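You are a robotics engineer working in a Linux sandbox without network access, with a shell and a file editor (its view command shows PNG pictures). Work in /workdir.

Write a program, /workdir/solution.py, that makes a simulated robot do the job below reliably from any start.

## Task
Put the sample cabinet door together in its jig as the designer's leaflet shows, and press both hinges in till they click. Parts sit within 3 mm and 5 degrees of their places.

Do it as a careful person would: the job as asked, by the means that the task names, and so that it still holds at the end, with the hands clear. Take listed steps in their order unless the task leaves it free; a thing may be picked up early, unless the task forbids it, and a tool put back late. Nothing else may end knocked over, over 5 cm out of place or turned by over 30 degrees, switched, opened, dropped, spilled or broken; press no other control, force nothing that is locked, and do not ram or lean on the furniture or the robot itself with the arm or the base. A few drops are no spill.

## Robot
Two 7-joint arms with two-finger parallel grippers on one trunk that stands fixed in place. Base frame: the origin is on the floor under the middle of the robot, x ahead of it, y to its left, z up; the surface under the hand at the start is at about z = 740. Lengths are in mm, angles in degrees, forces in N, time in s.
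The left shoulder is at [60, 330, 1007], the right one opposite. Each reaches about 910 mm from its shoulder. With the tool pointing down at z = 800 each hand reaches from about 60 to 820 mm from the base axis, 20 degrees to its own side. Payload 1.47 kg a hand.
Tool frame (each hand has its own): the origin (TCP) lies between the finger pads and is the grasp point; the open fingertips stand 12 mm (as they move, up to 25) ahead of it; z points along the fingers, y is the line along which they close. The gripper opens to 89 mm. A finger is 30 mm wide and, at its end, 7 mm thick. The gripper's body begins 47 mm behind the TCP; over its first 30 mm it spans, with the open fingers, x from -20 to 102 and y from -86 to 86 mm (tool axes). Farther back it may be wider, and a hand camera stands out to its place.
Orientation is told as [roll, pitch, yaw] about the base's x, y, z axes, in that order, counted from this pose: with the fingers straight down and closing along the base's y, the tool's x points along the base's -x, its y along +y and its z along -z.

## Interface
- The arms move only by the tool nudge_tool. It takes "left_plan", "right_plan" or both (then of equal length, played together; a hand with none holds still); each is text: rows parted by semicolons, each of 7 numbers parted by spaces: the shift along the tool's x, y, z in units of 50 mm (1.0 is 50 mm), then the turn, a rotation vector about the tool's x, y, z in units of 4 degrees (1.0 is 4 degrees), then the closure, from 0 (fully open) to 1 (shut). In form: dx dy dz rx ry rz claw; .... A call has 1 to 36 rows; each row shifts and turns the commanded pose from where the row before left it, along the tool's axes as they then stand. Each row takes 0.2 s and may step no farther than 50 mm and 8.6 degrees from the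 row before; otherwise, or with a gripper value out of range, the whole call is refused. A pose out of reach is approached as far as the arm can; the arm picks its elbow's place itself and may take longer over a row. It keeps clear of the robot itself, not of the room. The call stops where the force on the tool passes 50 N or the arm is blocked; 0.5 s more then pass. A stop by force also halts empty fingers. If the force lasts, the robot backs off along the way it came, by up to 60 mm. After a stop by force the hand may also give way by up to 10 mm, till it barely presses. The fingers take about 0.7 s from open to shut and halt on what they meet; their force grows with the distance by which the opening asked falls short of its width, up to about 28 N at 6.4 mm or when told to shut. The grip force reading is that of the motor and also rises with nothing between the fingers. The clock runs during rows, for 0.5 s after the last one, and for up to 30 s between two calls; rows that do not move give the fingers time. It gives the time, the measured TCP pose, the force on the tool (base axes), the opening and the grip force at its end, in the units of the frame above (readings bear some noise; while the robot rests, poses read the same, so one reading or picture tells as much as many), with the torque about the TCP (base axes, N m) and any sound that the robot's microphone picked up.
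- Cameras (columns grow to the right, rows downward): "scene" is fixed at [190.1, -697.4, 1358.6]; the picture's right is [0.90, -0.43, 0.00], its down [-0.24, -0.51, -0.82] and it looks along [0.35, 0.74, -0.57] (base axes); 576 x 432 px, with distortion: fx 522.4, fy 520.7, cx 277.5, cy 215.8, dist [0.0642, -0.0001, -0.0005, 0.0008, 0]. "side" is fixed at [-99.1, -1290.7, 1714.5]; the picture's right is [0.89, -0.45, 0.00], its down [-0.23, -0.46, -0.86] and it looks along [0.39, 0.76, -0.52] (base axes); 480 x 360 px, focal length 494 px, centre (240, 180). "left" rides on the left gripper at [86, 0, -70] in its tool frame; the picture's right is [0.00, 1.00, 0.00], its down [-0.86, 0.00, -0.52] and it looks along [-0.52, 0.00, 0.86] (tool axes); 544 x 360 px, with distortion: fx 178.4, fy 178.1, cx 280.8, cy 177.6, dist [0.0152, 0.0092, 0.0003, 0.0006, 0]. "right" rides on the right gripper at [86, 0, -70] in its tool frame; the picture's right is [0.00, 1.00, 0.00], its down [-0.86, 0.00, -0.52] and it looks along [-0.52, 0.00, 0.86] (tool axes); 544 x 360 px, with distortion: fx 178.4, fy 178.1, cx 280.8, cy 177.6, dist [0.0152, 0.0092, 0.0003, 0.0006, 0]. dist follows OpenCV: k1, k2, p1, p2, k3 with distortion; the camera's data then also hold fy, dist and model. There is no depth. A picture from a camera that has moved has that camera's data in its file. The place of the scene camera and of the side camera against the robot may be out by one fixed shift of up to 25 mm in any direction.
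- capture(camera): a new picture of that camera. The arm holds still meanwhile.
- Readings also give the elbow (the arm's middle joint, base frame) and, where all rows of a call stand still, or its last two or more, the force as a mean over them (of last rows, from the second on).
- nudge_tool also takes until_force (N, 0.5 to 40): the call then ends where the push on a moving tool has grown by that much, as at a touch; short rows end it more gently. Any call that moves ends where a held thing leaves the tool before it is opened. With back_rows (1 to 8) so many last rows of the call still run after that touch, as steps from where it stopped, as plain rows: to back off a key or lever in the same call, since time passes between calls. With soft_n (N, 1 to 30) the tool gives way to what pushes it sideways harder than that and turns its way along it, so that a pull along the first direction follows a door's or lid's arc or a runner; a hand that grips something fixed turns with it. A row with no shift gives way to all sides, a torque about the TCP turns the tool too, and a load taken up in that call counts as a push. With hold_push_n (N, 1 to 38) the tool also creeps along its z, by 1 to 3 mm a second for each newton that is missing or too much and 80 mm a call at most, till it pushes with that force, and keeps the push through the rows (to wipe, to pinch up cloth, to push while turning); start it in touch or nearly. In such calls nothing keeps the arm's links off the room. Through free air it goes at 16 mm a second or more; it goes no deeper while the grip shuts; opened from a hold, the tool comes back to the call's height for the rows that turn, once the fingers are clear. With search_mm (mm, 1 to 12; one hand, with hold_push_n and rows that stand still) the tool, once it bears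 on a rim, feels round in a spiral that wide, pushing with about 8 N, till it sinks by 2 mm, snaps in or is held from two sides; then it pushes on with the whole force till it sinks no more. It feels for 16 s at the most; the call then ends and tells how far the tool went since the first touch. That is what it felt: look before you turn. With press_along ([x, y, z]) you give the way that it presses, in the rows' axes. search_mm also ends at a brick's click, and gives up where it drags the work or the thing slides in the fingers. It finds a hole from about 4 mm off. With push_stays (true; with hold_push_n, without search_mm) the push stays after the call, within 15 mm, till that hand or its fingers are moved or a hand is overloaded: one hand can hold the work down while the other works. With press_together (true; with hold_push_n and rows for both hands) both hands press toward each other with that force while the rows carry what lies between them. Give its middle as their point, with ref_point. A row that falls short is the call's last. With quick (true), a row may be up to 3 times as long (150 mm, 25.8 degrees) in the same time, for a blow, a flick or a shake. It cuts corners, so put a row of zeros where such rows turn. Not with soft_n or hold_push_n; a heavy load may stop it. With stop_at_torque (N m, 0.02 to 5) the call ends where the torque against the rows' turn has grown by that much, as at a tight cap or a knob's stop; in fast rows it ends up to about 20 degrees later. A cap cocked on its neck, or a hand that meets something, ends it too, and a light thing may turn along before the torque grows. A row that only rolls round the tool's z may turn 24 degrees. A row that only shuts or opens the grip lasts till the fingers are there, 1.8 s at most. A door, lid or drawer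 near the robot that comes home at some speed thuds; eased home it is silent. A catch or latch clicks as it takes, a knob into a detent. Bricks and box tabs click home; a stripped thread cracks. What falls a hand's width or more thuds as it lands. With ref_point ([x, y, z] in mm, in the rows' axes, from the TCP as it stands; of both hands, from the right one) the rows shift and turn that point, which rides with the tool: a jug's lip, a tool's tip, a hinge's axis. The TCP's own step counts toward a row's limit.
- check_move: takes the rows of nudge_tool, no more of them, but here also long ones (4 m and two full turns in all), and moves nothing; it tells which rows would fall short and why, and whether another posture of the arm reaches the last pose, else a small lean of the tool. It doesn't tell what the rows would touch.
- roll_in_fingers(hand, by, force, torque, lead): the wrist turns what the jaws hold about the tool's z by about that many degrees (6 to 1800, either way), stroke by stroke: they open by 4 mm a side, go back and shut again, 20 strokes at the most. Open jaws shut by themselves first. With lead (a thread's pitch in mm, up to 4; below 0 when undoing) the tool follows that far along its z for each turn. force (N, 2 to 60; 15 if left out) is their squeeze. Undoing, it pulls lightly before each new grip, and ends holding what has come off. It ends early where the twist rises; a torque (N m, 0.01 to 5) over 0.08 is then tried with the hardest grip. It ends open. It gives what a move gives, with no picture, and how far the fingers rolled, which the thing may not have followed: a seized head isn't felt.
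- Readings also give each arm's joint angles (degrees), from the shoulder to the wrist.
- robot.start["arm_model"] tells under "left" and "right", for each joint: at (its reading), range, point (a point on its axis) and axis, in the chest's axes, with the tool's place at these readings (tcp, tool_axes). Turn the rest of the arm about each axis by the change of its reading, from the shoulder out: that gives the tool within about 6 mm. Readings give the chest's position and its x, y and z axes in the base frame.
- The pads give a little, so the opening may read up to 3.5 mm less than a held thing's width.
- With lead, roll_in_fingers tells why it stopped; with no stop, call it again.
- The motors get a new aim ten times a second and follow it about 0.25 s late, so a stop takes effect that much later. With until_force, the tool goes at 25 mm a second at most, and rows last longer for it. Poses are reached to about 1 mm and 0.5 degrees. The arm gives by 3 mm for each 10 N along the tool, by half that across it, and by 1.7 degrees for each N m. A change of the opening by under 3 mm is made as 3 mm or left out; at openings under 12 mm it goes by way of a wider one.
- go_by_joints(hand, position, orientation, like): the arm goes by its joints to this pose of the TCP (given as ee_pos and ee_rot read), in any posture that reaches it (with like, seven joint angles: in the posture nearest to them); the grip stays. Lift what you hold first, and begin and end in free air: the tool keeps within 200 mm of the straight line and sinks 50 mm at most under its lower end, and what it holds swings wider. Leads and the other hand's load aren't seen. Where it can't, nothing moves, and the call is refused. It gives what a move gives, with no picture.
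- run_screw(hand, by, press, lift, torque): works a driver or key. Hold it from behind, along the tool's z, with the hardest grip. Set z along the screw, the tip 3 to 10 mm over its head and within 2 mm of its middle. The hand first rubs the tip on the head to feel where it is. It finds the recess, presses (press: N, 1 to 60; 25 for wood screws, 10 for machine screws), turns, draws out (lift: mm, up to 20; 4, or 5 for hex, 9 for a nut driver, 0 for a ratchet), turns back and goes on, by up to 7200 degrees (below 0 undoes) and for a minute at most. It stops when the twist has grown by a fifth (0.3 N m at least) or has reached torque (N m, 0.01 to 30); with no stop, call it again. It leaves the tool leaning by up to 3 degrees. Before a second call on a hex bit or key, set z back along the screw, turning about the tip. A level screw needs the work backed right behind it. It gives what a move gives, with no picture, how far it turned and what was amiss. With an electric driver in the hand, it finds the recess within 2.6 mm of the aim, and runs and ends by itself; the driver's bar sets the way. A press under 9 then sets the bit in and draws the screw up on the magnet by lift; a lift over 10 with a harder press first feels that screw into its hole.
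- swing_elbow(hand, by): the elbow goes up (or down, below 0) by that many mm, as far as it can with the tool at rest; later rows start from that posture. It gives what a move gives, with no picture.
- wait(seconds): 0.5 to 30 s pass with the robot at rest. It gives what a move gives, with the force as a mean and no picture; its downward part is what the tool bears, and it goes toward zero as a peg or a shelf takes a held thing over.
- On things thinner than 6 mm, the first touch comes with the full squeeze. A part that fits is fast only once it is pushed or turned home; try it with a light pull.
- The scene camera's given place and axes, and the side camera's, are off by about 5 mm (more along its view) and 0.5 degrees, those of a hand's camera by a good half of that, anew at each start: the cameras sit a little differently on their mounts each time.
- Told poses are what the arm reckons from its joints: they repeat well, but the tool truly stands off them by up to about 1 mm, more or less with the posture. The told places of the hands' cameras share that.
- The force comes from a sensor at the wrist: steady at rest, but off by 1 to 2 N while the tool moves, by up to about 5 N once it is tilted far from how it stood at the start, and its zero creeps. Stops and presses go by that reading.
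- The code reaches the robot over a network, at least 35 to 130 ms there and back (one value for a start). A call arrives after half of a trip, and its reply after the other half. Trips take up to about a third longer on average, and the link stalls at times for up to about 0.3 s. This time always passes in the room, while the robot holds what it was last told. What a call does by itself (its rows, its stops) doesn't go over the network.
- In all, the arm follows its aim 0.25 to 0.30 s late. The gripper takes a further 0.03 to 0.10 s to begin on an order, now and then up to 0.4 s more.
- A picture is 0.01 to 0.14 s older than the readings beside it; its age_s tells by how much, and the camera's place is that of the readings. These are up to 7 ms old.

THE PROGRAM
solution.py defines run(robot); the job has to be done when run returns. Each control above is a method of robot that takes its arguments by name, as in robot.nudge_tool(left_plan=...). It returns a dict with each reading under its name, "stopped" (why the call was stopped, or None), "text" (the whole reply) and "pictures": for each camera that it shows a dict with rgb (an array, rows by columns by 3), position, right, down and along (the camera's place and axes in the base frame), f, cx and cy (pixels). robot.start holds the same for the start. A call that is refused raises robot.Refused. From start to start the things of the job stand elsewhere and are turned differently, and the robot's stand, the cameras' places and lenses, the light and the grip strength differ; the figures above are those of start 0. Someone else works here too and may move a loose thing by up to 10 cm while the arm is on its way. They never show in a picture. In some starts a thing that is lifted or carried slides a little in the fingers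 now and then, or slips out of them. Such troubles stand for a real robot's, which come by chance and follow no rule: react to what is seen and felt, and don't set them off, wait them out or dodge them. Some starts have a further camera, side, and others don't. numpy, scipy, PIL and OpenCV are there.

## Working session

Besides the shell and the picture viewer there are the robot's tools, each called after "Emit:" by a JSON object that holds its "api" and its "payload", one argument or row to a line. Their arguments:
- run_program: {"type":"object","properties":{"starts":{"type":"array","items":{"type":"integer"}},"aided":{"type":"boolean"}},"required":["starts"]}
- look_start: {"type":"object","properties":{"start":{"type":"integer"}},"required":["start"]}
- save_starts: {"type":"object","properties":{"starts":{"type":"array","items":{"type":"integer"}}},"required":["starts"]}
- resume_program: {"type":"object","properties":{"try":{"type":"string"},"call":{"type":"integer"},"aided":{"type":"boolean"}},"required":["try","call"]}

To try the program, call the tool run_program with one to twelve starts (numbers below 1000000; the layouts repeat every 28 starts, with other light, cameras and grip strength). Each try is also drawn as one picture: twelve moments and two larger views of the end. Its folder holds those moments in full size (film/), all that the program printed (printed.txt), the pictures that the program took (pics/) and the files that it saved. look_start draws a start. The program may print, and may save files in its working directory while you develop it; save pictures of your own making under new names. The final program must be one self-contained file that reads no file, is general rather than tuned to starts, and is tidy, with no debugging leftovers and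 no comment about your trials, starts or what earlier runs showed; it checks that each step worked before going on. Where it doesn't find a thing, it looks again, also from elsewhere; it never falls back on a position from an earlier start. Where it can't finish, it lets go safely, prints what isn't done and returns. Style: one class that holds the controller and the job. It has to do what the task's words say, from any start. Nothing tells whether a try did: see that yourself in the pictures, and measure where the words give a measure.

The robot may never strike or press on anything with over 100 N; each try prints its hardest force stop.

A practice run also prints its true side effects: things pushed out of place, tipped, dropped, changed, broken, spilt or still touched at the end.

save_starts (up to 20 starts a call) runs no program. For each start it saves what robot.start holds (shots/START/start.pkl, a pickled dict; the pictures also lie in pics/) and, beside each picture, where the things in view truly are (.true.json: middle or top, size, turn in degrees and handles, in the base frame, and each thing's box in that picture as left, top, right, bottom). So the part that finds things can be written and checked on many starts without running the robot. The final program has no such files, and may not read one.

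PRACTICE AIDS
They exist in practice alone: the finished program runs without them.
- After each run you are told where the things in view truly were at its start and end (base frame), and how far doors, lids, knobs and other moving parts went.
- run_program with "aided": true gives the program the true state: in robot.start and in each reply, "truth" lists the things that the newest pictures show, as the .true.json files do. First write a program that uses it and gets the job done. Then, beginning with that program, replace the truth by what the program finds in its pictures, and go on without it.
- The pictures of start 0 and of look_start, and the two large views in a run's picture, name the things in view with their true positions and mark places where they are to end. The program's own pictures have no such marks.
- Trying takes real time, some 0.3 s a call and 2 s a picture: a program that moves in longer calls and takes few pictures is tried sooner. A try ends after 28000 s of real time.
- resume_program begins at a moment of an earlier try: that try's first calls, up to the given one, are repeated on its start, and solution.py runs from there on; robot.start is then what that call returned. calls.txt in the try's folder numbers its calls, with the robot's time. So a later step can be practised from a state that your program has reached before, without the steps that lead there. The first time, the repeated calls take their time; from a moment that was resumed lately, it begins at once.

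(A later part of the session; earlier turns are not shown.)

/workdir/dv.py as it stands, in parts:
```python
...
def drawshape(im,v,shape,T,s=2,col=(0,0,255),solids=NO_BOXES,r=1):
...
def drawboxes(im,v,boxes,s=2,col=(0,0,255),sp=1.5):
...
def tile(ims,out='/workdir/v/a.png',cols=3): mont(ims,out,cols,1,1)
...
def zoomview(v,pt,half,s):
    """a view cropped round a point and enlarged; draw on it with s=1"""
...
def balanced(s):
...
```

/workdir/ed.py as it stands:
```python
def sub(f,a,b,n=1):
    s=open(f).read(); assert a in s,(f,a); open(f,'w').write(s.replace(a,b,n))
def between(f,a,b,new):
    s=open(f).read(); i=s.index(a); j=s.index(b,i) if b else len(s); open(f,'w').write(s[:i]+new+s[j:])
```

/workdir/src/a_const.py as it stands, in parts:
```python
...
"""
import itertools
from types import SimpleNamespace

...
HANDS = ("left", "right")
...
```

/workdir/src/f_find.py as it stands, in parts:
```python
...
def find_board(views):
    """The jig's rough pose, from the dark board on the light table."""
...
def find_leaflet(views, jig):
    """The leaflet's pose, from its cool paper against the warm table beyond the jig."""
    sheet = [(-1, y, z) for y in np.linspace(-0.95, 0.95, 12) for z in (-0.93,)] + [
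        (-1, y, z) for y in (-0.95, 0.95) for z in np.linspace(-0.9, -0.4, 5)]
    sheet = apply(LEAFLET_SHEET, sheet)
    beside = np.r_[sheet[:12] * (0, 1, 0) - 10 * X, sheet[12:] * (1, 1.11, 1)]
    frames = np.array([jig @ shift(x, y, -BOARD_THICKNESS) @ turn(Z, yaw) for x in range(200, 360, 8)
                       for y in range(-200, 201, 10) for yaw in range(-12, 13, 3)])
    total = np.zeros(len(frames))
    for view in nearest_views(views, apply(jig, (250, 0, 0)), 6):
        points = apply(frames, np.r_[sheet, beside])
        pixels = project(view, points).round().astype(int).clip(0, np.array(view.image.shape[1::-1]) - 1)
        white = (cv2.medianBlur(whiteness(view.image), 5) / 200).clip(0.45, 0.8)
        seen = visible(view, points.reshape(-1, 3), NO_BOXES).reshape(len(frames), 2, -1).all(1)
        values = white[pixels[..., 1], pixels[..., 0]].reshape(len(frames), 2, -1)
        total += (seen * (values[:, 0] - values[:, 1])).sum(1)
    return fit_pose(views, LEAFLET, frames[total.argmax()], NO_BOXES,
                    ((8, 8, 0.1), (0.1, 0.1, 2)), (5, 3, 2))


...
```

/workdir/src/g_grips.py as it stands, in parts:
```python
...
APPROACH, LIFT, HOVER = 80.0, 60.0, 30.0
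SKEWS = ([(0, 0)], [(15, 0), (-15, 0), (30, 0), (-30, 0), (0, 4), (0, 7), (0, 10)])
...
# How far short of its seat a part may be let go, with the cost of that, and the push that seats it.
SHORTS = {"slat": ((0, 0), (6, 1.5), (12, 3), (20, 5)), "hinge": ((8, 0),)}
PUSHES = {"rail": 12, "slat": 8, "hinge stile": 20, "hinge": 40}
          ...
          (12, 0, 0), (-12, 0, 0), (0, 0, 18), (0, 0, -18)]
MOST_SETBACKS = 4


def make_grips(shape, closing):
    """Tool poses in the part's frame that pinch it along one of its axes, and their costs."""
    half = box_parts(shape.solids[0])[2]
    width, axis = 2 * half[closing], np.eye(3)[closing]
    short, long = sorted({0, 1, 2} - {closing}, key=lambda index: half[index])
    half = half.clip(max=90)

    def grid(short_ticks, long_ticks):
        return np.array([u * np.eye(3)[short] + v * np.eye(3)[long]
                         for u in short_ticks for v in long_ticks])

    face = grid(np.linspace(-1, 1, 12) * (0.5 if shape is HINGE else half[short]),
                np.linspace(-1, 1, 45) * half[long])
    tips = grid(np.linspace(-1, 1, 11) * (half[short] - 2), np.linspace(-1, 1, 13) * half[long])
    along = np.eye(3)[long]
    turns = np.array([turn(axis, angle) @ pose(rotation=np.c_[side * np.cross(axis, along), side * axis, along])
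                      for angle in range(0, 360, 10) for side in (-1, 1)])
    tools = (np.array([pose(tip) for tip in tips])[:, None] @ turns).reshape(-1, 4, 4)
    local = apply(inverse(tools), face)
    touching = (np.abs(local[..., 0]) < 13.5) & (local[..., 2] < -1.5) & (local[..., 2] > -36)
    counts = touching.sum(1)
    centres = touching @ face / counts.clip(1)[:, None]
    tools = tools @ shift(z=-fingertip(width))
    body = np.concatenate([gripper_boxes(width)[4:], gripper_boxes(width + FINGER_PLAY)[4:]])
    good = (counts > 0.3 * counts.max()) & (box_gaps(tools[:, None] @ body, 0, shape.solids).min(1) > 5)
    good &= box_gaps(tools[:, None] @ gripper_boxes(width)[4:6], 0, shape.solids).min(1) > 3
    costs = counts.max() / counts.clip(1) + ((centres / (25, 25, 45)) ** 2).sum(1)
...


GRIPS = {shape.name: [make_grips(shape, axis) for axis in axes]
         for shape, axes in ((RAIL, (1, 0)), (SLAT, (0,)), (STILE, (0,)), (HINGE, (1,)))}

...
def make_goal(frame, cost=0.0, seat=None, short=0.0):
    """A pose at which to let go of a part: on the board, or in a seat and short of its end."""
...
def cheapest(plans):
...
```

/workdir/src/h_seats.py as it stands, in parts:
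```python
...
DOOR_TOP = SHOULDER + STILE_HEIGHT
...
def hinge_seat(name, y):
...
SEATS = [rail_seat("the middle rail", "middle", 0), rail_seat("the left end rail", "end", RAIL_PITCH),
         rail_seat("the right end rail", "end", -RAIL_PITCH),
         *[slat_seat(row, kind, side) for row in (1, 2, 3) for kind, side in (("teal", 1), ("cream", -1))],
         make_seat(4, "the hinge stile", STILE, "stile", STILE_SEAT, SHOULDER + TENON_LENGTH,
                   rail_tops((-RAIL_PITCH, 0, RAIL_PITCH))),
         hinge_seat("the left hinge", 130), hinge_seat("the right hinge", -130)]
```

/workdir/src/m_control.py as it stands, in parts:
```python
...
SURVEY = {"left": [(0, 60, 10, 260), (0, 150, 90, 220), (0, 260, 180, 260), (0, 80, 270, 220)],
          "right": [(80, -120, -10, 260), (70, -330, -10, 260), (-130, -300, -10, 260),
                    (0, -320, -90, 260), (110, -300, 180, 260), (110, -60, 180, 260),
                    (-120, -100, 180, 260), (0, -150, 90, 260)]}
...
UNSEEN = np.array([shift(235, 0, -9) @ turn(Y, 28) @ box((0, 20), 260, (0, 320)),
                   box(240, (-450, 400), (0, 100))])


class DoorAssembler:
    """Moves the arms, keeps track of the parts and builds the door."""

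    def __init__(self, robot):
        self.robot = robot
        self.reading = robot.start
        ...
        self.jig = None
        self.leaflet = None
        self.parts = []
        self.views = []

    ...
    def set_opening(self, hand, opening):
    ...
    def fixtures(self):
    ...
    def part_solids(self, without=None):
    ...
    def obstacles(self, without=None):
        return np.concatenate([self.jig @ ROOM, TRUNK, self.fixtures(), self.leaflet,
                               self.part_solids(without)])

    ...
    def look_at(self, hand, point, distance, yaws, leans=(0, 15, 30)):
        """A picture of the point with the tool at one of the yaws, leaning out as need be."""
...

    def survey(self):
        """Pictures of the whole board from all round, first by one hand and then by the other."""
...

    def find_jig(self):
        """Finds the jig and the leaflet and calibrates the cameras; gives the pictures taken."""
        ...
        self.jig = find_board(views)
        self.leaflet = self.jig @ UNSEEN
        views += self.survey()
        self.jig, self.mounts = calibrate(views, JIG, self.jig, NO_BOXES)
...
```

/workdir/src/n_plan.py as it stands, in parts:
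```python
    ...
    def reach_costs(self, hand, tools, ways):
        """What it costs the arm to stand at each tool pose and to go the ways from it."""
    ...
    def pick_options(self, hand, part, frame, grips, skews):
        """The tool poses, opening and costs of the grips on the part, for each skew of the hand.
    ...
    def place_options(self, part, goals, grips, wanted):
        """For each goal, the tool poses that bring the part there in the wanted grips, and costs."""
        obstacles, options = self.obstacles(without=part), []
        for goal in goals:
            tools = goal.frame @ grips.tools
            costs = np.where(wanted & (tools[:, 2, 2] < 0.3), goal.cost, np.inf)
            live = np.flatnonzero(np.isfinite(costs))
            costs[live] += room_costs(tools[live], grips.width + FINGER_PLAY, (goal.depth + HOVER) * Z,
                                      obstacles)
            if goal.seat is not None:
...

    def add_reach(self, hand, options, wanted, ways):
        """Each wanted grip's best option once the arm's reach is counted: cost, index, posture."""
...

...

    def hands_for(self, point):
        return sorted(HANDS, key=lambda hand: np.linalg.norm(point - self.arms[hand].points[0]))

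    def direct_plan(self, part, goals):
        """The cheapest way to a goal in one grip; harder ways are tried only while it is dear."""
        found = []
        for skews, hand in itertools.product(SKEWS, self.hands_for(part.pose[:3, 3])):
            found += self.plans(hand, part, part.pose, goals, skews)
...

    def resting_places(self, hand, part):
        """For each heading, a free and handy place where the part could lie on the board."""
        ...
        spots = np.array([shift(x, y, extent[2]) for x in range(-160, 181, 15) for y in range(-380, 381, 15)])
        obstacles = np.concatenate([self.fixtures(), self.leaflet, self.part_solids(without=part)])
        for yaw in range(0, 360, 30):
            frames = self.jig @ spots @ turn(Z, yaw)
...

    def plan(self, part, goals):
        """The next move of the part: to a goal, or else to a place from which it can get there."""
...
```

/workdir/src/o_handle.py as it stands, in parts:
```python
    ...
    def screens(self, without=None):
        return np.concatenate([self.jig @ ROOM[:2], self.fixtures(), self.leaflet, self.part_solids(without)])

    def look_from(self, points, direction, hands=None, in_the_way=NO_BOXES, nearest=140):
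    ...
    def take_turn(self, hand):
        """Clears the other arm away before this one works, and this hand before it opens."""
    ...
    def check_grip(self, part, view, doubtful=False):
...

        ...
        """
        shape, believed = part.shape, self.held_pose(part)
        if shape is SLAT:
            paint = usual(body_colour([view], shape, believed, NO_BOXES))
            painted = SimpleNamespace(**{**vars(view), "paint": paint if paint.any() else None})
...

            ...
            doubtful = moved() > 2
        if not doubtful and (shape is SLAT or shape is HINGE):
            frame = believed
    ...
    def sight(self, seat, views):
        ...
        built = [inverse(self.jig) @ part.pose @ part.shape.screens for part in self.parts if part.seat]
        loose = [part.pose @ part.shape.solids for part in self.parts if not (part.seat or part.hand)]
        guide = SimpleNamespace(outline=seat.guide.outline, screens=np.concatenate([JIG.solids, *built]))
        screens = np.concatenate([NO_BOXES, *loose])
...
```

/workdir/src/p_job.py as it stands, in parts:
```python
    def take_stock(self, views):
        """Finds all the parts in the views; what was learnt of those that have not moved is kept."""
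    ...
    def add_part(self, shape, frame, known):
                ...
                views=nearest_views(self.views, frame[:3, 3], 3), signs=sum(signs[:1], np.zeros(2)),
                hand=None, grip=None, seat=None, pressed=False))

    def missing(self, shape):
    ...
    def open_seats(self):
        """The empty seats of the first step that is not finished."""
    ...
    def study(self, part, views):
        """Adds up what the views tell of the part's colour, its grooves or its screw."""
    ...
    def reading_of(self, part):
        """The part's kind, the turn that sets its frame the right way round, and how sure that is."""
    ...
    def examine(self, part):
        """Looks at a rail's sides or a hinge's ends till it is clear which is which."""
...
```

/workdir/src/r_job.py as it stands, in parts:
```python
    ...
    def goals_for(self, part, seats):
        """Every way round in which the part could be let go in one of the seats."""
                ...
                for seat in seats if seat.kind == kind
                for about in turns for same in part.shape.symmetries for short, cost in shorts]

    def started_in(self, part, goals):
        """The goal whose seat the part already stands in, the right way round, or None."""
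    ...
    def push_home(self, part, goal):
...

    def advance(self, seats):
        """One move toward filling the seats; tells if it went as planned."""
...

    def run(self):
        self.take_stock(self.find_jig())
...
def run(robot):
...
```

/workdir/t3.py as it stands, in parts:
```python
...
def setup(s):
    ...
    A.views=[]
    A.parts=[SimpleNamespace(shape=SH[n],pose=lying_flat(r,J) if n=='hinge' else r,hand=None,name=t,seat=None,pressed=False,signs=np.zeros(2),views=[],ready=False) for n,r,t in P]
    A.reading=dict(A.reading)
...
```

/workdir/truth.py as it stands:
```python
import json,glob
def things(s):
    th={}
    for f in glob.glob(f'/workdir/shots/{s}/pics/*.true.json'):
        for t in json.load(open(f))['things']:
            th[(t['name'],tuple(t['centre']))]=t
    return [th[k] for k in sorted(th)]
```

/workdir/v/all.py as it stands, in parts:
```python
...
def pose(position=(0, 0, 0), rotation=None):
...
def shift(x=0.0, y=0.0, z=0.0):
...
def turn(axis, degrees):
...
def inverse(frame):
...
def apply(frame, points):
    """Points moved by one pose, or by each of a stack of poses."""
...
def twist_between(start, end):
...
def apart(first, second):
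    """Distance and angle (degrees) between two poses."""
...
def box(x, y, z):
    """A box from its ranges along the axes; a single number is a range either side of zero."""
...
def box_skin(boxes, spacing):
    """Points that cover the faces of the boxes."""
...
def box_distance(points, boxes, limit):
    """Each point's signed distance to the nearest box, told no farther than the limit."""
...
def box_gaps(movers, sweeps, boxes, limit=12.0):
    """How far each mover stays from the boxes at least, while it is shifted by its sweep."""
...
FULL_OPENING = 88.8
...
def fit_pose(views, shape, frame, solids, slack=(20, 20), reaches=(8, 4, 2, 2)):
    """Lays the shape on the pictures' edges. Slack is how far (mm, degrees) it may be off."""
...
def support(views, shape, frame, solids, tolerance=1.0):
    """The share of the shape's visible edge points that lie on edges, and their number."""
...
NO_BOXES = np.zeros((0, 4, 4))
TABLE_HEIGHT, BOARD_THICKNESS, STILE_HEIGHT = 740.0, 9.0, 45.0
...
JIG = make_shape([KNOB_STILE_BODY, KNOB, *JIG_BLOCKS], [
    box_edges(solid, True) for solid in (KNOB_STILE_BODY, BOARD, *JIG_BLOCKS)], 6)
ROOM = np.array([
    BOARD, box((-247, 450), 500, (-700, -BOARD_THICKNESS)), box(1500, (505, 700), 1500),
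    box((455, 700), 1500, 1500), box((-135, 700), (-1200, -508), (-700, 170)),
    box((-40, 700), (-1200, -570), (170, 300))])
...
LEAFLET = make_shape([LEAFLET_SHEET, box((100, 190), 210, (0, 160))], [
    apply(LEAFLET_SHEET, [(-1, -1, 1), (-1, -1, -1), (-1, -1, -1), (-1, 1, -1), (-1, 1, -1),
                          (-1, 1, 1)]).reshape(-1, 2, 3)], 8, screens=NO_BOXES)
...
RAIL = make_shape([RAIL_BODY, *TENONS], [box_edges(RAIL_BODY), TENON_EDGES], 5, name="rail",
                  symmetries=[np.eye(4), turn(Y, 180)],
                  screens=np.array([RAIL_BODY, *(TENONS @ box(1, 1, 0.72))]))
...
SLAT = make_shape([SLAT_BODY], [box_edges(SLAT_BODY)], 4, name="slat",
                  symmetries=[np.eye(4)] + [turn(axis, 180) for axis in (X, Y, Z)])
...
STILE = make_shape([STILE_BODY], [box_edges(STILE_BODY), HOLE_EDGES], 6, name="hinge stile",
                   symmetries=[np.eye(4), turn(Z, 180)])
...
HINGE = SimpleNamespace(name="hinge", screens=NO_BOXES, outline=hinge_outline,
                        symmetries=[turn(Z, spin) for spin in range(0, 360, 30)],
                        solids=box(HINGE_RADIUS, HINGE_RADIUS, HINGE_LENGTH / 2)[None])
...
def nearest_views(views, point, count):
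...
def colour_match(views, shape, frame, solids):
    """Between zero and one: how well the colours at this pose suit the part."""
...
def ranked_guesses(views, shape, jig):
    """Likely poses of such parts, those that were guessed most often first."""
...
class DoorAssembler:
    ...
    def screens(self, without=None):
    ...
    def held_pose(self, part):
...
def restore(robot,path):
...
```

View /workdir/v/a.png

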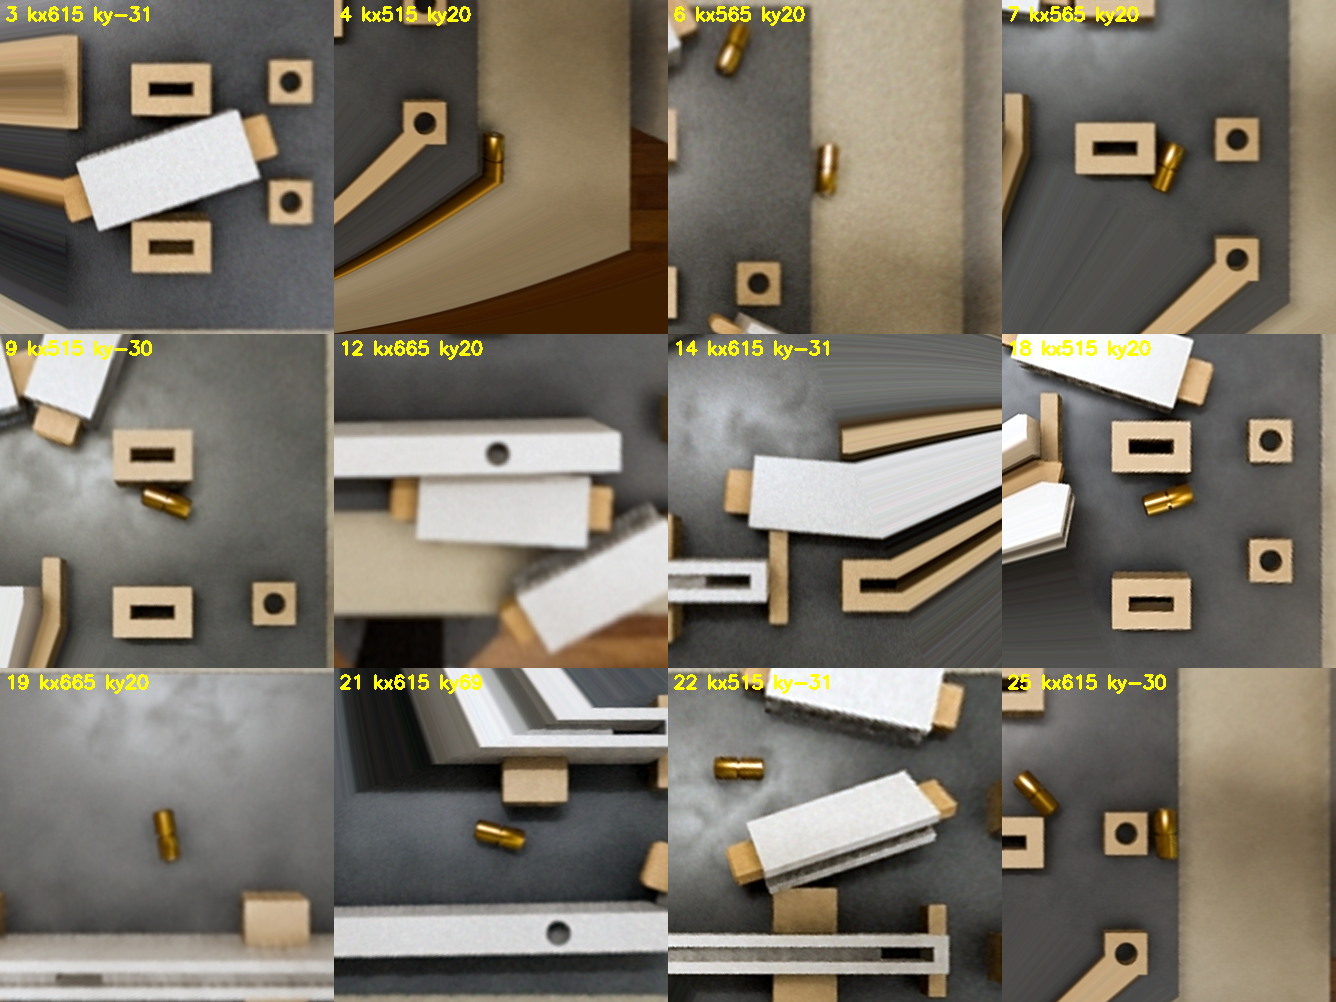

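```bash
cd /workdir && cat > t5.py <<'E'
exec(open('dv.py').read())
A,_=restore(None,'runs/020_start5/ck133.pkl')
print([(p.shape.name,p.pose[:3,3].round()) for p in A.parts if p.shape is not SLAT]); print(inverse(A.jig)@A.leaflet[0])
T=shift(743,-49,760)@turn(Z,172)@turn(Y,90)
V=nearest_views(A.views,T[:3,3],6); so=A.screens()
F=fit_pose(V,RAIL,T,so,(5,5)); print(F[:3,3],support(A.views,RAIL,F,so),colour_match(A.views,RAIL,F,so))
core = box_skin(RAIL.solids[:1] @ box(0.5, 0.6, 0.6), 10); print(box_distance(apply(F,core),so,5).min())
ims=[]
for v in V:
    w,im=zoomview(v,T[:3,3],200,2); drawshape(im,w,RAIL,F,1); drawboxes(im,w,A.leaflet[:1],1,(255,0,0)); ims.append(im)
tile(ims)
G=ranked_guesses(A.views,RAIL,A.jig); print([(i,apart(g,F)[0].round()) for i,g in enumerate(G) if apart(g,F)[0]<40])
E
python3 t5.py
```

```text
[('rail', array([ 565., -157.,  847.])), ('rail', array([565., 198., 847.])), ('hinge stile', array([445.,  21., 771.])), ('hinge', array([ 553., -368.,  755.])), ('hinge', array([ 675., -361.,  755.]))]
[[  1.68  37.94  78.68 279.09]
 [ -0.31 206.54 -14.28  72.94]
 [ -1.03  -0.28 132.78 122.36]
 [  0.     0.     0.     1.  ]]
[748.54 -51.29 761.2 ] (0.0561901036307286, 477) 0.0
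-1.8171605
[(0, 6.0), (1, 8.0), (2, 12.0), (3, 7.0), (4, 8.0), (5, 15.0), (6, 23.0), (8, 26.0), (10, 16.0), (11, 30.0), (16, 8.0), (17, 11.0), (19, 30.0), (20, 30.0)]
```

View /workdir/v/a.png

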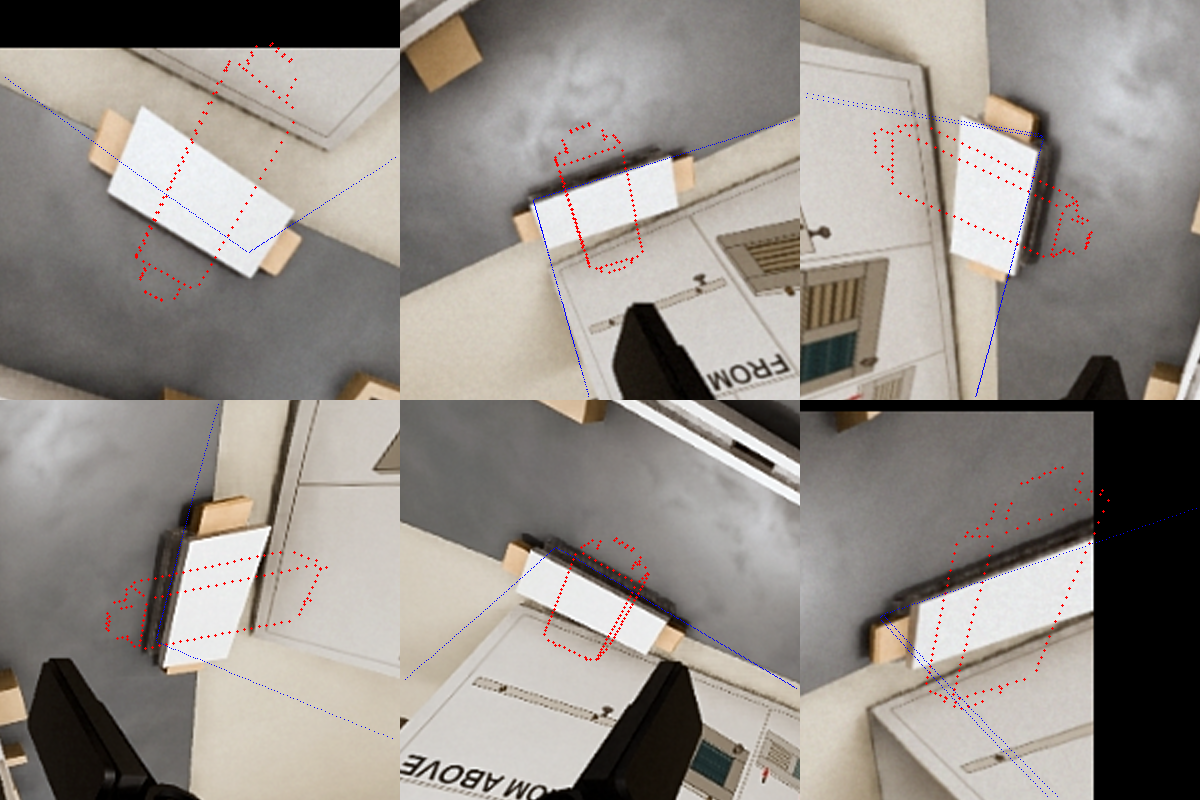

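```bash
cd /workdir && python3 - <<'E'
from ed import *
between('src/f_find.py','''    return fit_pose(views, LEAFLET, frames[total.argmax()]''','''def nearest_views''','''    fits = []
    for _ in range(8):
        guess = frames[total.argmax()]
        total[np.linalg.norm((frames - guess)[:, :2, 3] / (12, 35), axis=1) < 1] = -np.inf
        fits.append(fit_pose(views, LEAFLET, guess, NO_BOXES, ((8, 8, 0.1), (0.1, 0.1, 2)), (5, 3, 2)))
    if DEBUG: print([(apply(inverse(jig), f[:3,3])[:2].round(), round(np.degrees(twist_between(jig,f)[5])), round(support(views, LEAFLET, f, NO_BOXES)[0],2)) for f in fits[:1]+sorted(fits,key=lambda fit: -support(views, LEAFLET, fit, NO_BOXES)[0])[:3]])
    return max(fits, key=lambda fit: support(views, LEAFLET, fit, NO_BOXES)[0])


''')
E
cat > t5.py <<'E'
exec(open('dv.py').read())
DEBUG=1
for f in sorted(glob.glob('runs/020*/ck0[23]?.pkl')):
    A,_=restore(None,f); print(f[5:16],end=' '); find_leaflet(A.views,A.jig)
for s in range(28):
    V,J,C=balanced(s); print(s,J[:2,3].round(),end=' '); find_leaflet(V,J)
E
python3 t5.py | sed 's/array//g; s/  */ /g'
```

```text
020_start0/ [(([245., -13.]), 1, 0.71), (([245., -13.]), 1, 0.71), (([247., -21.]), 0, 0.66), (([246., -2.]), 0, 0.59)]
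020_start1/ [(([245., 79.]), 0, 0.64), (([251., 79.]), -3, 0.65), (([245., 79.]), 0, 0.64), (([197., 77.]), 0, 0.54)]
020_start4/ [(([258., 12.]), 0, 0.65), (([258., 12.]), 0, 0.65), (([197., 27.]), 0, 0.49), (([258., 41.]), 0, 0.47)]
020_start5/ [(([199., 88.]), -11, 0.31), (([245., 70.]), 0, 0.69), (([237., 75.]), 2, 0.68), (([196., -25.]), 0, 0.43)]
0 [615. 20.] [(([246., -21.]), 0, 0.7), (([237., -15.]), 1, 0.73), (([246., -21.]), 0, 0.7), (([245., 5.]), 0, 0.51)]
1 [615. 20.] [(([245., 78.]), 0, 0.63), (([251., 79.]), -3, 0.63), (([245., 78.]), 0, 0.63), (([196., -85.]), 0, 0.51)]
2 [615. -30.] [(([241., 79.]), 0, 0.7), (([232., 84.]), 1, 0.78), (([241., 79.]), 0, 0.7), (([241., 108.]), 0, 0.56)]
3 [615. -31.] [(([253., 41.]), -2, 0.58), (([241., 39.]), 1, 0.69), (([256., 40.]), 0, 0.58), (([253., 41.]), -2, 0.58)]
4 [515. 20.] [(([258., 22.]), 0, 0.68), (([258., 22.]), 0, 0.68), (([197., 152.]), 0, 0.55), (([260., 15.]), 1, 0.51)]
5 [565. 20.] [(([237., 74.]), 2, 0.7), (([237., 74.]), 2, 0.7), (([245., 70.]), 0, 0.69), (([196., -25.]), 0, 0.42)]
6 [565. 20.] [(([256., 34.]), -1, 0.65), (([256., 34.]), -1, 0.65), (([196., 28.]), 0, 0.52), (([257., 58.]), -2, 0.5)]
7 [565. 20.] [(([240., 3.]), 5, 0.67), (([240., 3.]), 5, 0.67), (([196., 4.]), 0, 0.57), (([246., -67.]), 5, 0.5)]
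8 [615. 70.] [(([248., -6.]), -1, 0.65), (([251., -9.]), 0, 0.67), (([248., -6.]), -1, 0.65), (([251., -52.]), 1, 0.46)]
9 [515. -30.] [(([247., -22.]), 1, 0.56), (([247., -22.]), 1, 0.56), (([247., 4.]), 1, 0.44), (([247., 45.]), 1, 0.4)]
10 [515. -30.] [(([253., -5.]), -1, 0.64), (([253., -5.]), -1, 0.64), (([257., -11.]), 2, 0.61), (([258., -37.]), 1, 0.49)]
11 [615. -30.] [(([245., -32.]), -1, 0.69), (([245., -32.]), -1, 0.69), (([246., -4.]), -1, 0.54), (([196., -23.]), 0, 0.51)]
12 [665. 20.] [(([242., 22.]), 0, 0.62), (([242., 22.]), 0, 0.62), (([251., 25.]), -1, 0.53), (([241., 78.]), 1, 0.39)]
13 [615. 20.] [(([235., 3.]), 0, 0.63), (([235., 3.]), 0, 0.63), (([235., -74.]), 0, 0.41), (([235., 52.]), 0, 0.4)]
14 [615. -31.] [(([247., 11.]), 2, 0.52), (([238., 18.]), -2, 0.58), (([247., 11.]), 2, 0.52), (([247., 49.]), 0, 0.52)]
15 [515. 70.] [(([250., -36.]), -2, 0.65), (([250., -36.]), -2, 0.65), (([197., -19.]), 0, 0.56), (([197., -69.]), 0, 0.55)]
16 [615. -30.] [(([233., 70.]), -1, 0.68), (([228., 70.]), -1, 0.71), (([233., 70.]), -1, 0.68), (([233., 94.]), -2, 0.62)]
17 [665. 19.] [(([242., 116.]), 3, 0.69), (([242., 116.]), 3, 0.69), (([238., 114.]), 4, 0.65), (([197., -71.]), 0, 0.49)]
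18 [515. 20.] [(([228., 64.]), -3, 0.71), (([228., 64.]), -3, 0.71), (([237., 68.]), -4, 0.61), (([197., 66.]), 0, 0.59)]
19 [665. 20.] [(([ 233., -113.]), -5, 0.55), (([ 233., -113.]), -5, 0.55), (([ 197., -115.]), 0, 0.55), (([ 239., -119.]), -3, 0.48)]
20 [615. 20.] [(([251., 19.]), 0, 0.71), (([251., 19.]), 0, 0.71), (([197., 15.]), 0, 0.61), (([ 196., -100.]), 0, 0.56)]
21 [615. 69.] [(([254., -3.]), 0, 0.75), (([254., -3.]), 0, 0.75), (([257., -11.]), -1, 0.69), (([197., -4.]), 0, 0.55)]
22 [515. -31.] [(([245., -59.]), 3, 0.63), (([251., -60.]), 1, 0.65), (([245., -59.]), 3, 0.63), (([245., -97.]), -1, 0.45)]
23 [615. 20.] [(([243., 46.]), -2, 0.72), (([243., 46.]), -2, 0.72), (([230., 45.]), -1, 0.71), (([245., 82.]), -3, 0.51)]
24 [615. 20.] [(([244., 90.]), 2, 0.75), (([244., 90.]), 2, 0.75), (([234., 88.]), 5, 0.74), (([246., 90.]), 2, 0.68)]
25 [615. -30.] [(([ 237., -117.]), 4, 0.81), (([ 237., -117.]), 4, 0.81), (([ 245., -115.]), 4, 0.58), (([ 242., -197.]), 1, 0.45)]
26 [565. -30.] [(([ 236., -114.]), 2, 0.73), (([ 236., -114.]), 2, 0.73), (([ 244., -114.]), 5, 0.63), (([ 245., -127.]), 4, 0.61)]
27 [615. -30.] [(([251., -99.]), -2, 0.7), (([251., -99.]), -2, 0.7), (([247., -75.]), -4, 0.57), (([196., -82.]), 0, 0.56)]
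```

```bash
cd /workdir && python3 - <<'E'
from ed import *
between('src/f_find.py','''    fits = []
    for _ in range(8):''','''def nearest_views''','''    fits = []
    for _ in range(4):
        guess = frames[total.argmax()]
        total[np.linalg.norm((frames - guess)[:, :2, 3] / (12, 35), axis=1) < 1] = -np.inf
        fits.append(fit_pose(views, LEAFLET, guess, NO_BOXES, ((8, 8, 0.1), (0.1, 0.1, 2)), (5, 3, 2)))
    return max(fits, key=lambda fit: support(views, LEAFLET, fit, NO_BOXES)[0])


''')
sub('src/f_find.py','for x in range(200, 360, 8)','for x in range(224, 360, 8)')

g='src/g_grips.py'
sub(g,'''SHORTS = {"slat": ((0, 0), (6, 1.5), (12, 3), (20, 5)), "hinge": ((8, 0),)}''','''SHORTS = {"slat": ((0, 0), (6, 1.5), (12, 3), (20, 4), (32, 5), (50, 6), (75, 7)), "hinge": ((8, 0),)}''')
sub(g,'MOST_SETBACKS = 4\n','DEAR = 10.0\nMOST_MOVES, MOST_SETBACKS = 60, 6\n')
between(g,'''    face = grid(np.linspace(-1, 1, 12)''','''    along = np.eye(3)[long]''','''    touch, play = half[[short, long]], half[[short, long]] - (2, 0)
    if shape is HINGE:
        touch, play = ((4, 4), (5, 12)) if closing == 2 else ((0.5, half[long]), play)
    face = grid(np.linspace(-1, 1, 12) * touch[0], np.linspace(-1, 1, 45) * touch[1])
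    tips = grid(np.linspace(-1, 1, 11) * play[0], np.linspace(-1, 1, 13) * play[1])
''')
sub(g,'''((RAIL, (1, 0)), (SLAT, (0,)), (STILE, (0,)), (HINGE, (1,)))}''','''((RAIL, (1, 0)), (SLAT, (0, 2)), (STILE, (0,)), (HINGE, (1, 2)))}''')

m='src/m_control.py'
sub(m,'''                   box(240, (-450, 400), (0, 100))])
''','''                   box(240, (-450, 400), (0, 100))])
# Where to look for a part that the survey has not shown.
SEARCH = {"left": [(x, y, None, 240) for y in (420, 230, 40) for x in (-180, 130)],
          "right": [(x, y, None, 240) for y in (-420, -250, -80) for x in (-180, 130)]}
''')
sub(m,'''        self.leaflet = None
''','''        self.leaflet = NO_BOXES
        self.unseen = NO_BOXES
''')
sub(m,'''self.fixtures(), self.leaflet,
                               self.part_solids(without)])''','''self.fixtures(), self.leaflet,
                               self.unseen, self.part_solids(without)])''')
between(m,'    def survey(self):','    def find_jig','''    def survey(self, places, unseen):
        """Pictures of the places, first by one hand and then by the other, clear of the unseen."""
        views, self.unseen = [], self.jig @ unseen
        for hand in HANDS[::-1] if self.working == "right" else HANDS:
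            self.take_turn(hand)
            self.set_opening(hand, FULL_OPENING)
            for x, y, yaw, distance in places[hand]:
                yaws = self.random.uniform(0, 360, 3) if yaw is None else [yaw, yaw - 20, yaw + 20]
                views.append(self.look_at(hand, apply(self.jig, (x, y, 20)), distance, yaws))
        self.unseen = NO_BOXES
        return [view for view in views if view is not None]

''')
sub(m,'''        self.leaflet = self.jig @ UNSEEN
        views += self.survey()''','''        views += self.survey(SURVEY, UNSEEN)''')
sub('src/a_const.py','import itertools\n','import copy\nimport itertools\n')

n='src/n_plan.py'
sub(n,'''        obstacles, options = self.obstacles(without=part), []
        for goal in goals:
            tools = goal.frame @ grips.tools
            costs = np.where(wanted & (tools[:, 2, 2] < 0.3), goal.cost, np.inf)
''','''        obstacles, options = self.obstacles(without=part), []
        loose = np.concatenate([NO_BOXES] + [other.pose @ other.shape.solids for other in self.loose(part)])
        for goal in goals:
            tools = goal.frame @ grips.tools
            free = box_gaps(goal.home @ part.shape.solids, (goal.depth + goal.short) * Z, loose).min() > 0
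            costs = np.where(wanted & free & (tools[:, 2, 2] < 0.3), goal.cost, np.inf)
''')
between(n,'    def add_reach','    def hands_for','''    def add_reach(self, hand, options, wanted, ways, before=None):
        """Each wanted grip's best option once the arm's reach is counted: cost, index, posture."""
        costs = np.where(wanted, [option.costs for option in options], np.inf)
        joints, live = np.zeros(costs.shape + (7,)), np.isfinite(costs)
        if live.any():
            tools = np.array([option.tools for option in options])[live]
            extra, joints[live] = self.reach_costs(hand, tools, ways)
            costs[live] += extra
        if before is not None:
            costs += np.abs(joints - before).max(-1) / 200
        best, each = costs.argmin(0), np.arange(costs.shape[1])
        return costs[best, each], best, joints[best, each]

    def plans(self, hand, part, frame, goals, skews):
        """The best way, for each kind of grip, to take the part from the frame to one of the goals."""
        rise = max(goal.depth for goal in goals) + HOVER
        for grips in GRIPS[part.shape.name]:
            picks = self.pick_options(hand, part, frame, grips, skews)
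            wanted = np.isfinite([pick.costs for pick in picks]).any(0)
            places = self.place_options(part, goals, grips, wanted)
            wanted &= np.isfinite([place.costs for place in places]).any(0)
            pick_costs, pick, pick_joints = self.add_reach(hand, picks, wanted, (
                lambda tools: tools @ shift(z=-APPROACH), lambda tools: shift(z=LIFT) @ tools))
            place_costs, place, place_joints = self.add_reach(hand, places, np.isfinite(pick_costs), (
                lambda tools: shift(z=rise) @ tools,), pick_joints)
            costs = grips.costs + pick_costs + place_costs
            best = costs.argmin()
            if np.isfinite(costs[best]):
                yield SimpleNamespace(
                    hand=hand, part=part, cost=costs[best], width=grips.width,
                    grip=inverse(grips.tools[best]), opening=picks[pick[best]].opening,
                    grasp=picks[pick[best]].tools[best], pick_joints=pick_joints[best],
                    goal=places[place[best]].goal, place_joints=place_joints[best],
                    detail=(grips.costs[best], pick_costs[best], place_costs[best]))

''')
sub(n,'''        found = []
        for skews, hand in itertools.product(SKEWS, self.hands_for(part.pose[:3, 3])):''','''        found = []
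        for skews, hand in itertools.product(SKEWS if goals else (), self.hands_for(part.pose[:3, 3])):''')
sub(n,'''self.leaflet, self.part_solids(without=part)])
        for yaw''','''self.leaflet, self.part_solids(without=part),
                                    [self.jig @ box(50, 215, (0, DOOR_TOP))]])
        for yaw''')
between(n,'    def plan(self, part, goals):','','''    def staging_plan(self, part, goals, then):
        """A move to a place from which the part gets to a goal, as things will then stand."""
        for hand in self.hands_for(part.pose[:3, 3]):
            stops = []
            for frame in self.resting_places(hand, part):
                onward = cheapest(then.plans(hand, part, frame, goals, SKEWS[0]))
                if onward is not None and onward.cost < DEAR - 1:
                    stops += [make_goal(frame @ same, cost=onward.cost + 3) for same in part.shape.symmetries]
            plan = self.direct_plan(part, stops)
            if plan is not None:
                return plan
        return None

    def plan(self, part, goals):
        """The next move of the part: to a goal, or else to a place from which it can get there."""
        direct = self.direct_plan(part, goals)
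        if not goals or (direct is not None and direct.cost < DEAR):
            return direct
        return cheapest([direct, self.staging_plan(part, goals, self)])

    def clearing_plan(self, part, goals):
        """A move that takes away a loose part that lies near this one or near its goals."""
        cramped = np.concatenate([frame @ part.shape.solids for frame in [part.pose] + [goal.home for goal in goals]])
        gaps = [(box_gaps(cramped, LIFT * Z, other.pose @ other.shape.solids, 40.0).min(), other)
                for other in self.loose(part)]
        for gap, other in sorted(gaps, key=lambda pair: pair[0]):
            if gap < 30:
                places = self.resting_places(self.hands_for(other.pose[:3, 3])[0], other)
                plan = self.direct_plan(other, [make_goal(frame @ same) for frame in places
                                                for same in other.shape.symmetries])
                if plan is not None:
                    return plan
        return None

    def foreseen(self, part):
        """The seat that the part would get last, and a copy of the assembler as things then stand."""
        filled = [other.seat.name for other in self.parts if other.seat]
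        last = [seat for seat in SEATS if seat.kind == self.reading_of(part)[0] and seat.name not in filled][-1]
        then = copy.copy(self)
        then.parts = [other for other in self.loose() if other is part or LAST_STEP[other.shape.name] > last.step] + [
            SimpleNamespace(shape=seat.shape, pose=self.jig @ seat.frame, seat=seat, hand=None)
            for seat in SEATS if seat.step <= last.step and seat is not last]
        return last, then
''')
sub('src/h_seats.py','''hinge_seat("the right hinge", -130)]
''','''hinge_seat("the right hinge", -130)]
LAST_STEP = {seat.shape.name: seat.step for seat in SEATS}
''')

o='src/o_handle.py'
sub(o,'''        return np.concatenate([self.jig @ ROOM[:2], self.fixtures(), self.leaflet, self.part_solids(without)])
''','''        return np.concatenate([self.jig @ ROOM[:2], self.fixtures(), shift(x=10) @ self.leaflet,
                               self.part_solids(without)])

    def loose(self, without=None):
        return [part for part in self.parts if not (part.seat or part.hand or part is without)]
''')
sub(o,'''        shape, believed = part.shape, self.held_pose(part)
        if shape is SLAT:''','''        shape, believed = part.shape, self.held_pose(part)
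        edge_on = shape is SLAT and abs(part.grip[1, 0]) > 0.7
        if edge_on:''')
sub(o,'''        if not doubtful and (shape is SLAT or shape is HINGE):''','''        if not doubtful and (edge_on or shape is HINGE):''')
sub(o,'''for part in self.parts if not (part.seat or part.hand)]
        guide''','''for part in self.loose()]
        guide''')
sub('src/p_job.py','hand=None, grip=None, seat=None, pressed=False))','hand=None, grip=None, seat=None, pressed=False, handy=False))')

r='src/r_job.py'
sub(r,'''for same in part.shape.symmetries for short, cost in shorts]''','''for same in part.shape.symmetries for short, cost in shorts
                if short < seat.depth - seat.lead - 6]''')
between(r,'    def advance(self, seats):','    def run(self):','''    def early_plan(self, seats):
        """A move of a part that is within reach now but would hardly be so later, or None."""
        for part in self.loose():
            if part.handy:
                continue
            seat, then = self.foreseen(part)
            later = then.direct_plan(part, self.goals_for(part, [seat]))
            if later is None or later.cost > DEAR:
                self.examine(part)
                seat, then = self.foreseen(part)
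                later = then.plan(part, self.goals_for(part, [seat]))
                now = (self.plan(part, self.goals_for(part, seats))
                       or self.staging_plan(part, self.goals_for(part, [seat]), then))
                self.note("early", part.shape.name, later and later.cost, now and now.cost)
                if now is not None and (later is None or now.cost < later.cost - 3):
                    return now
            part.handy = later is not None
        return None

    def next_plan(self, seats):
        """The easiest move toward filling the seats, or else one that makes room for that."""
        parts = [part for part in self.loose() if self.goals_for(part, seats)]
        plans = [self.direct_plan(part, self.goals_for(part, seats)) for part in parts]
        for index in np.argsort([plan.cost if plan else np.inf for plan in plans]):
            self.examine(parts[index])
            plan = self.plan(parts[index], self.goals_for(parts[index], seats))
            if plan is not None:
                return plan
        return cheapest(self.clearing_plan(part, self.goals_for(part, seats)) for part in parts)

    def advance(self, seats):
        """One move toward filling the seats; tells if it went as planned."""
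        for part in self.loose():
            goal = self.started_in(part, self.goals_for(part, seats))
            if goal and not part.pressed:
                return self.push_home(part, goal)
        plan = self.early_plan(seats) or self.next_plan(seats)
        self.note("plan", *([plan.hand, plan.part.shape.name, plan.goal.seat and plan.goal.seat.name, plan.cost, np.array(plan.detail), plan.goal.short, plan.width, inverse(plan.grip)[:3, 2:].T.ravel(), plan.part.signs] if plan else []))
        return plan is not None and self.move(plan)

    def look_again(self):
        """Looks the whole board over, and then the table round it if a part is still missing."""
        top = max([STILE_HEIGHT] + [seat.mouth[2] + seat.lead for seat in self.open_seats()])
        unseen = np.array([box(30, 215, (0, top + 55)), UNSEEN[1]])
        views = self.survey(SURVEY, unseen)
        fits = [fit_pose(views, JIG, guess, NO_BOXES, ((10, 10, 0.5), (0.05, 0.05, 2)))
                for guess in (self.jig, find_board(views))]
        scores = [support(views, JIG, fit, NO_BOXES)[0] for fit in fits]
        jig = fits[int(scores[1] > scores[0] + 0.1)]
        for part in self.parts:
            part.pose = jig @ inverse(self.jig) @ part.pose
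        self.note("jig moved", twist_between(self.jig, jig), np.array(scores))
        self.jig = jig
        self.take_stock(views)
        if len(self.parts) < len(SEATS):
            self.take_stock(views + self.survey(SEARCH, unseen))

    def build(self):
        """Fills the seats in the leaflet's order, for as long as there is hope."""
        setbacks = 0
        for _ in range(MOST_MOVES):
            seats = self.open_seats()
            if not seats or setbacks == MOST_SETBACKS:
                break
            self.mark()
            if not self.advance(seats):
                setbacks += 1
                self.note("SETBACK", say=True)
                self.look_again()
            elif len(self.parts) < len(SEATS) and any(seat.step > seats[0].step for seat in self.open_seats()):
                self.look_again()

''')
E
cat > t6.py <<'E'
# offline run of the planner over whole layouts
from t3 import *
def sim(s,seed=0):
    A=setup(s); V,J,C=balanced(s); rng=np.random.default_rng(s+seed); log=[]
    for p in A.parts:
        p.handy=False; A.study(p,V)
        if p.shape is HINGE and seed: p.signs=p.signs[::-1]
    A.examine=lambda p:None; A.mark=lambda:None
    def note(*a,**k):
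        if a[0]=='early': log.append('(%s %s>%s)'%(a[1][:5],*['-' if x is None else round(x) for x in a[2:]]))
    A.note=note
    def move(pl):
        p=pl.part; p.pose=pl.goal.home; p.seat=pl.goal.seat
        tp=np.degrees(np.arccos(-pl.grasp[2,2]))
        if pl.cost>6 or not p.seat: log.append('%s%s%s%.0f w%.0f(%.0f)'%(p.shape.name[:5]+'S'*(p.shape is STILE),'*'*int(pl.opening>pl.width+12.1),'~'*(p.seat is None),pl.cost,pl.width,tp))
        return True
    A.move=move; t0=time.time()
    for i in range(25):
        q=A.open_seats()
        if not q: break
        if not A.advance(q): log.append('STUCK '+q[0].name); break
    print(s,len(A.parts),*log,'%.0fs'%(time.time()-t0),flush=True)
if __name__=='__main__':
    for s in sys.argv[2:]: sim(int(s),int(sys.argv[1]))
E
sed -i "s/ready=False/handy=False/" t3.py
cp src/*.py v/ 2>/dev/null; (OMP_NUM_THREADS=1 timeout 560 python3 t6.py 0 $(seq 0 2 27) > v/o1.txt 2>&1 & sleep 2; OMP_NUM_THREADS=1 timeout 560 python3 t6.py 0 $(seq 1 2 27) > v/o2.txt 2>&1; wait); sort -n v/o1.txt v/o2.txt; rm v/?_*.py
```

```text
  tp=np.degrees(np.arccos(-pl.grasp[2,2]))
/workdir/t6.py:14: RuntimeWarning: invalid value encountered in arccos
0 12 (rail 9>4) (hinge 12>7) hinge~7 w14(0) 143s
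1 11 (hinge 10>7) hinge~9 w32(20) STUCK the right hinge 178s
2 11 (rail 9>3) rail*6 w45(27) slat8 w8(20) STUCK the right hinge 99s
3 12 (rail 20>20) rail*20 w45(20) slat8 w8(20) 142s
4 12 (hinge 8>8) hinge~8 w32(nan) 215s
5 12 STUCK the left end rail 28s
```

```bash
cd /workdir; ps aux --sort=-%cpu | head -5 | cut -c1-150; ls v/?_*.py 2>/dev/null; cat > t5.py <<'E'
from t6 import *
import cProfile,pstats
cProfile.run('sim(0)','v/prof'); pstats.Stats('v/prof').sort_stats('cumtime').print_stats(22)
E
OMP_NUM_THREADS=1 timeout 500 python3 t5.py | cut -c1-140 | tail -30
```

```text
USER       PID %CPU %MEM    VSZ   RSS TTY      STAT START   TIME COMMAND
root         1  0.2  0.3  65384 13516 ?        S<Ll 09:20   0:31 /process_api --firecracker-init --addr 0.0.0.0:2024 --max-ws-buffer-size 32768 --bloc
root      1560  0.1  0.0      0     0 ?        I    09:42   0:21 [kdamond.0]
643        446  0.0  0.0   7664  1152 ?        Sl   09:20   0:02 line_io_tools/binary_backend --uid 1000 --gid 1000 --startup-timeout 60 --env {"AWS_C
         16698881 function calls (16698634 primitive calls) in 161.845 seconds

   Ordered by: cumulative time
   List reduced from 441 to 22 due to restriction <22>

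   ncalls  tottime  percall  cumtime  percall filename:lineno(function)
        1    0.000    0.000  161.845  161.845 {built-in method builtins.exec}
        1    0.000    0.000  161.845  161.845 <string>:1(<module>)
        1    0.000    0.000  161.845  161.845 /workdir/t6.py:3(sim)
       13    0.001    0.000  161.708   12.439 /workdir/v/all.py:1992(advance)
      195    0.039    0.000  161.143    0.826 /workdir/v/all.py:1442(plans)
     5148    1.747    0.000  141.437    0.027 /workdir/v/all.py:1003(room_costs)
     9671   51.062    0.005  138.978    0.014 /workdir/v/all.py:111(box_gaps)
       13    0.001    0.000  129.964    9.997 /workdir/v/all.py:1962(early_plan)
      209    0.709    0.003  121.621    0.582 /workdir/v/all.py:1379(pick_options)
       56    0.020    0.000  119.175    2.128 /workdir/v/all.py:1467(direct_plan)
       15    0.000    0.000   85.161    5.677 /workdir/v/all.py:1508(plan)
        3    0.002    0.001   68.566   22.855 /workdir/v/all.py:1495(staging_plan)
   945909   61.012    0.000   61.012    0.000 {method 'reduce' of 'numpy.ufunc' objects}
  991/779    0.002    0.000   41.995    0.054 {built-in method builtins.min}
      156    0.000    0.000   41.993    0.269 /workdir/v/all.py:1017(cheapest)
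      321    0.001    0.000   41.992    0.131 /workdir/v/all.py:1018(<genexpr>)
       11    0.001    0.000   31.678    2.880 /workdir/v/all.py:1981(next_plan)
   316324    0.168    0.000   27.809    0.000 {method 'all' of 'numpy.ndarray' objects}
      209    1.164    0.006   24.014    0.115 /workdir/v/all.py:1411(place_options)
    26064    3.093    0.000   17.960    0.001 /workdir/v/all.py:50(unit)

/workdir/t6.py:14: RuntimeWarning: invalid value encountered in arccos
  tp=np.degrees(np.arccos(-pl.grasp[2,2]))
```

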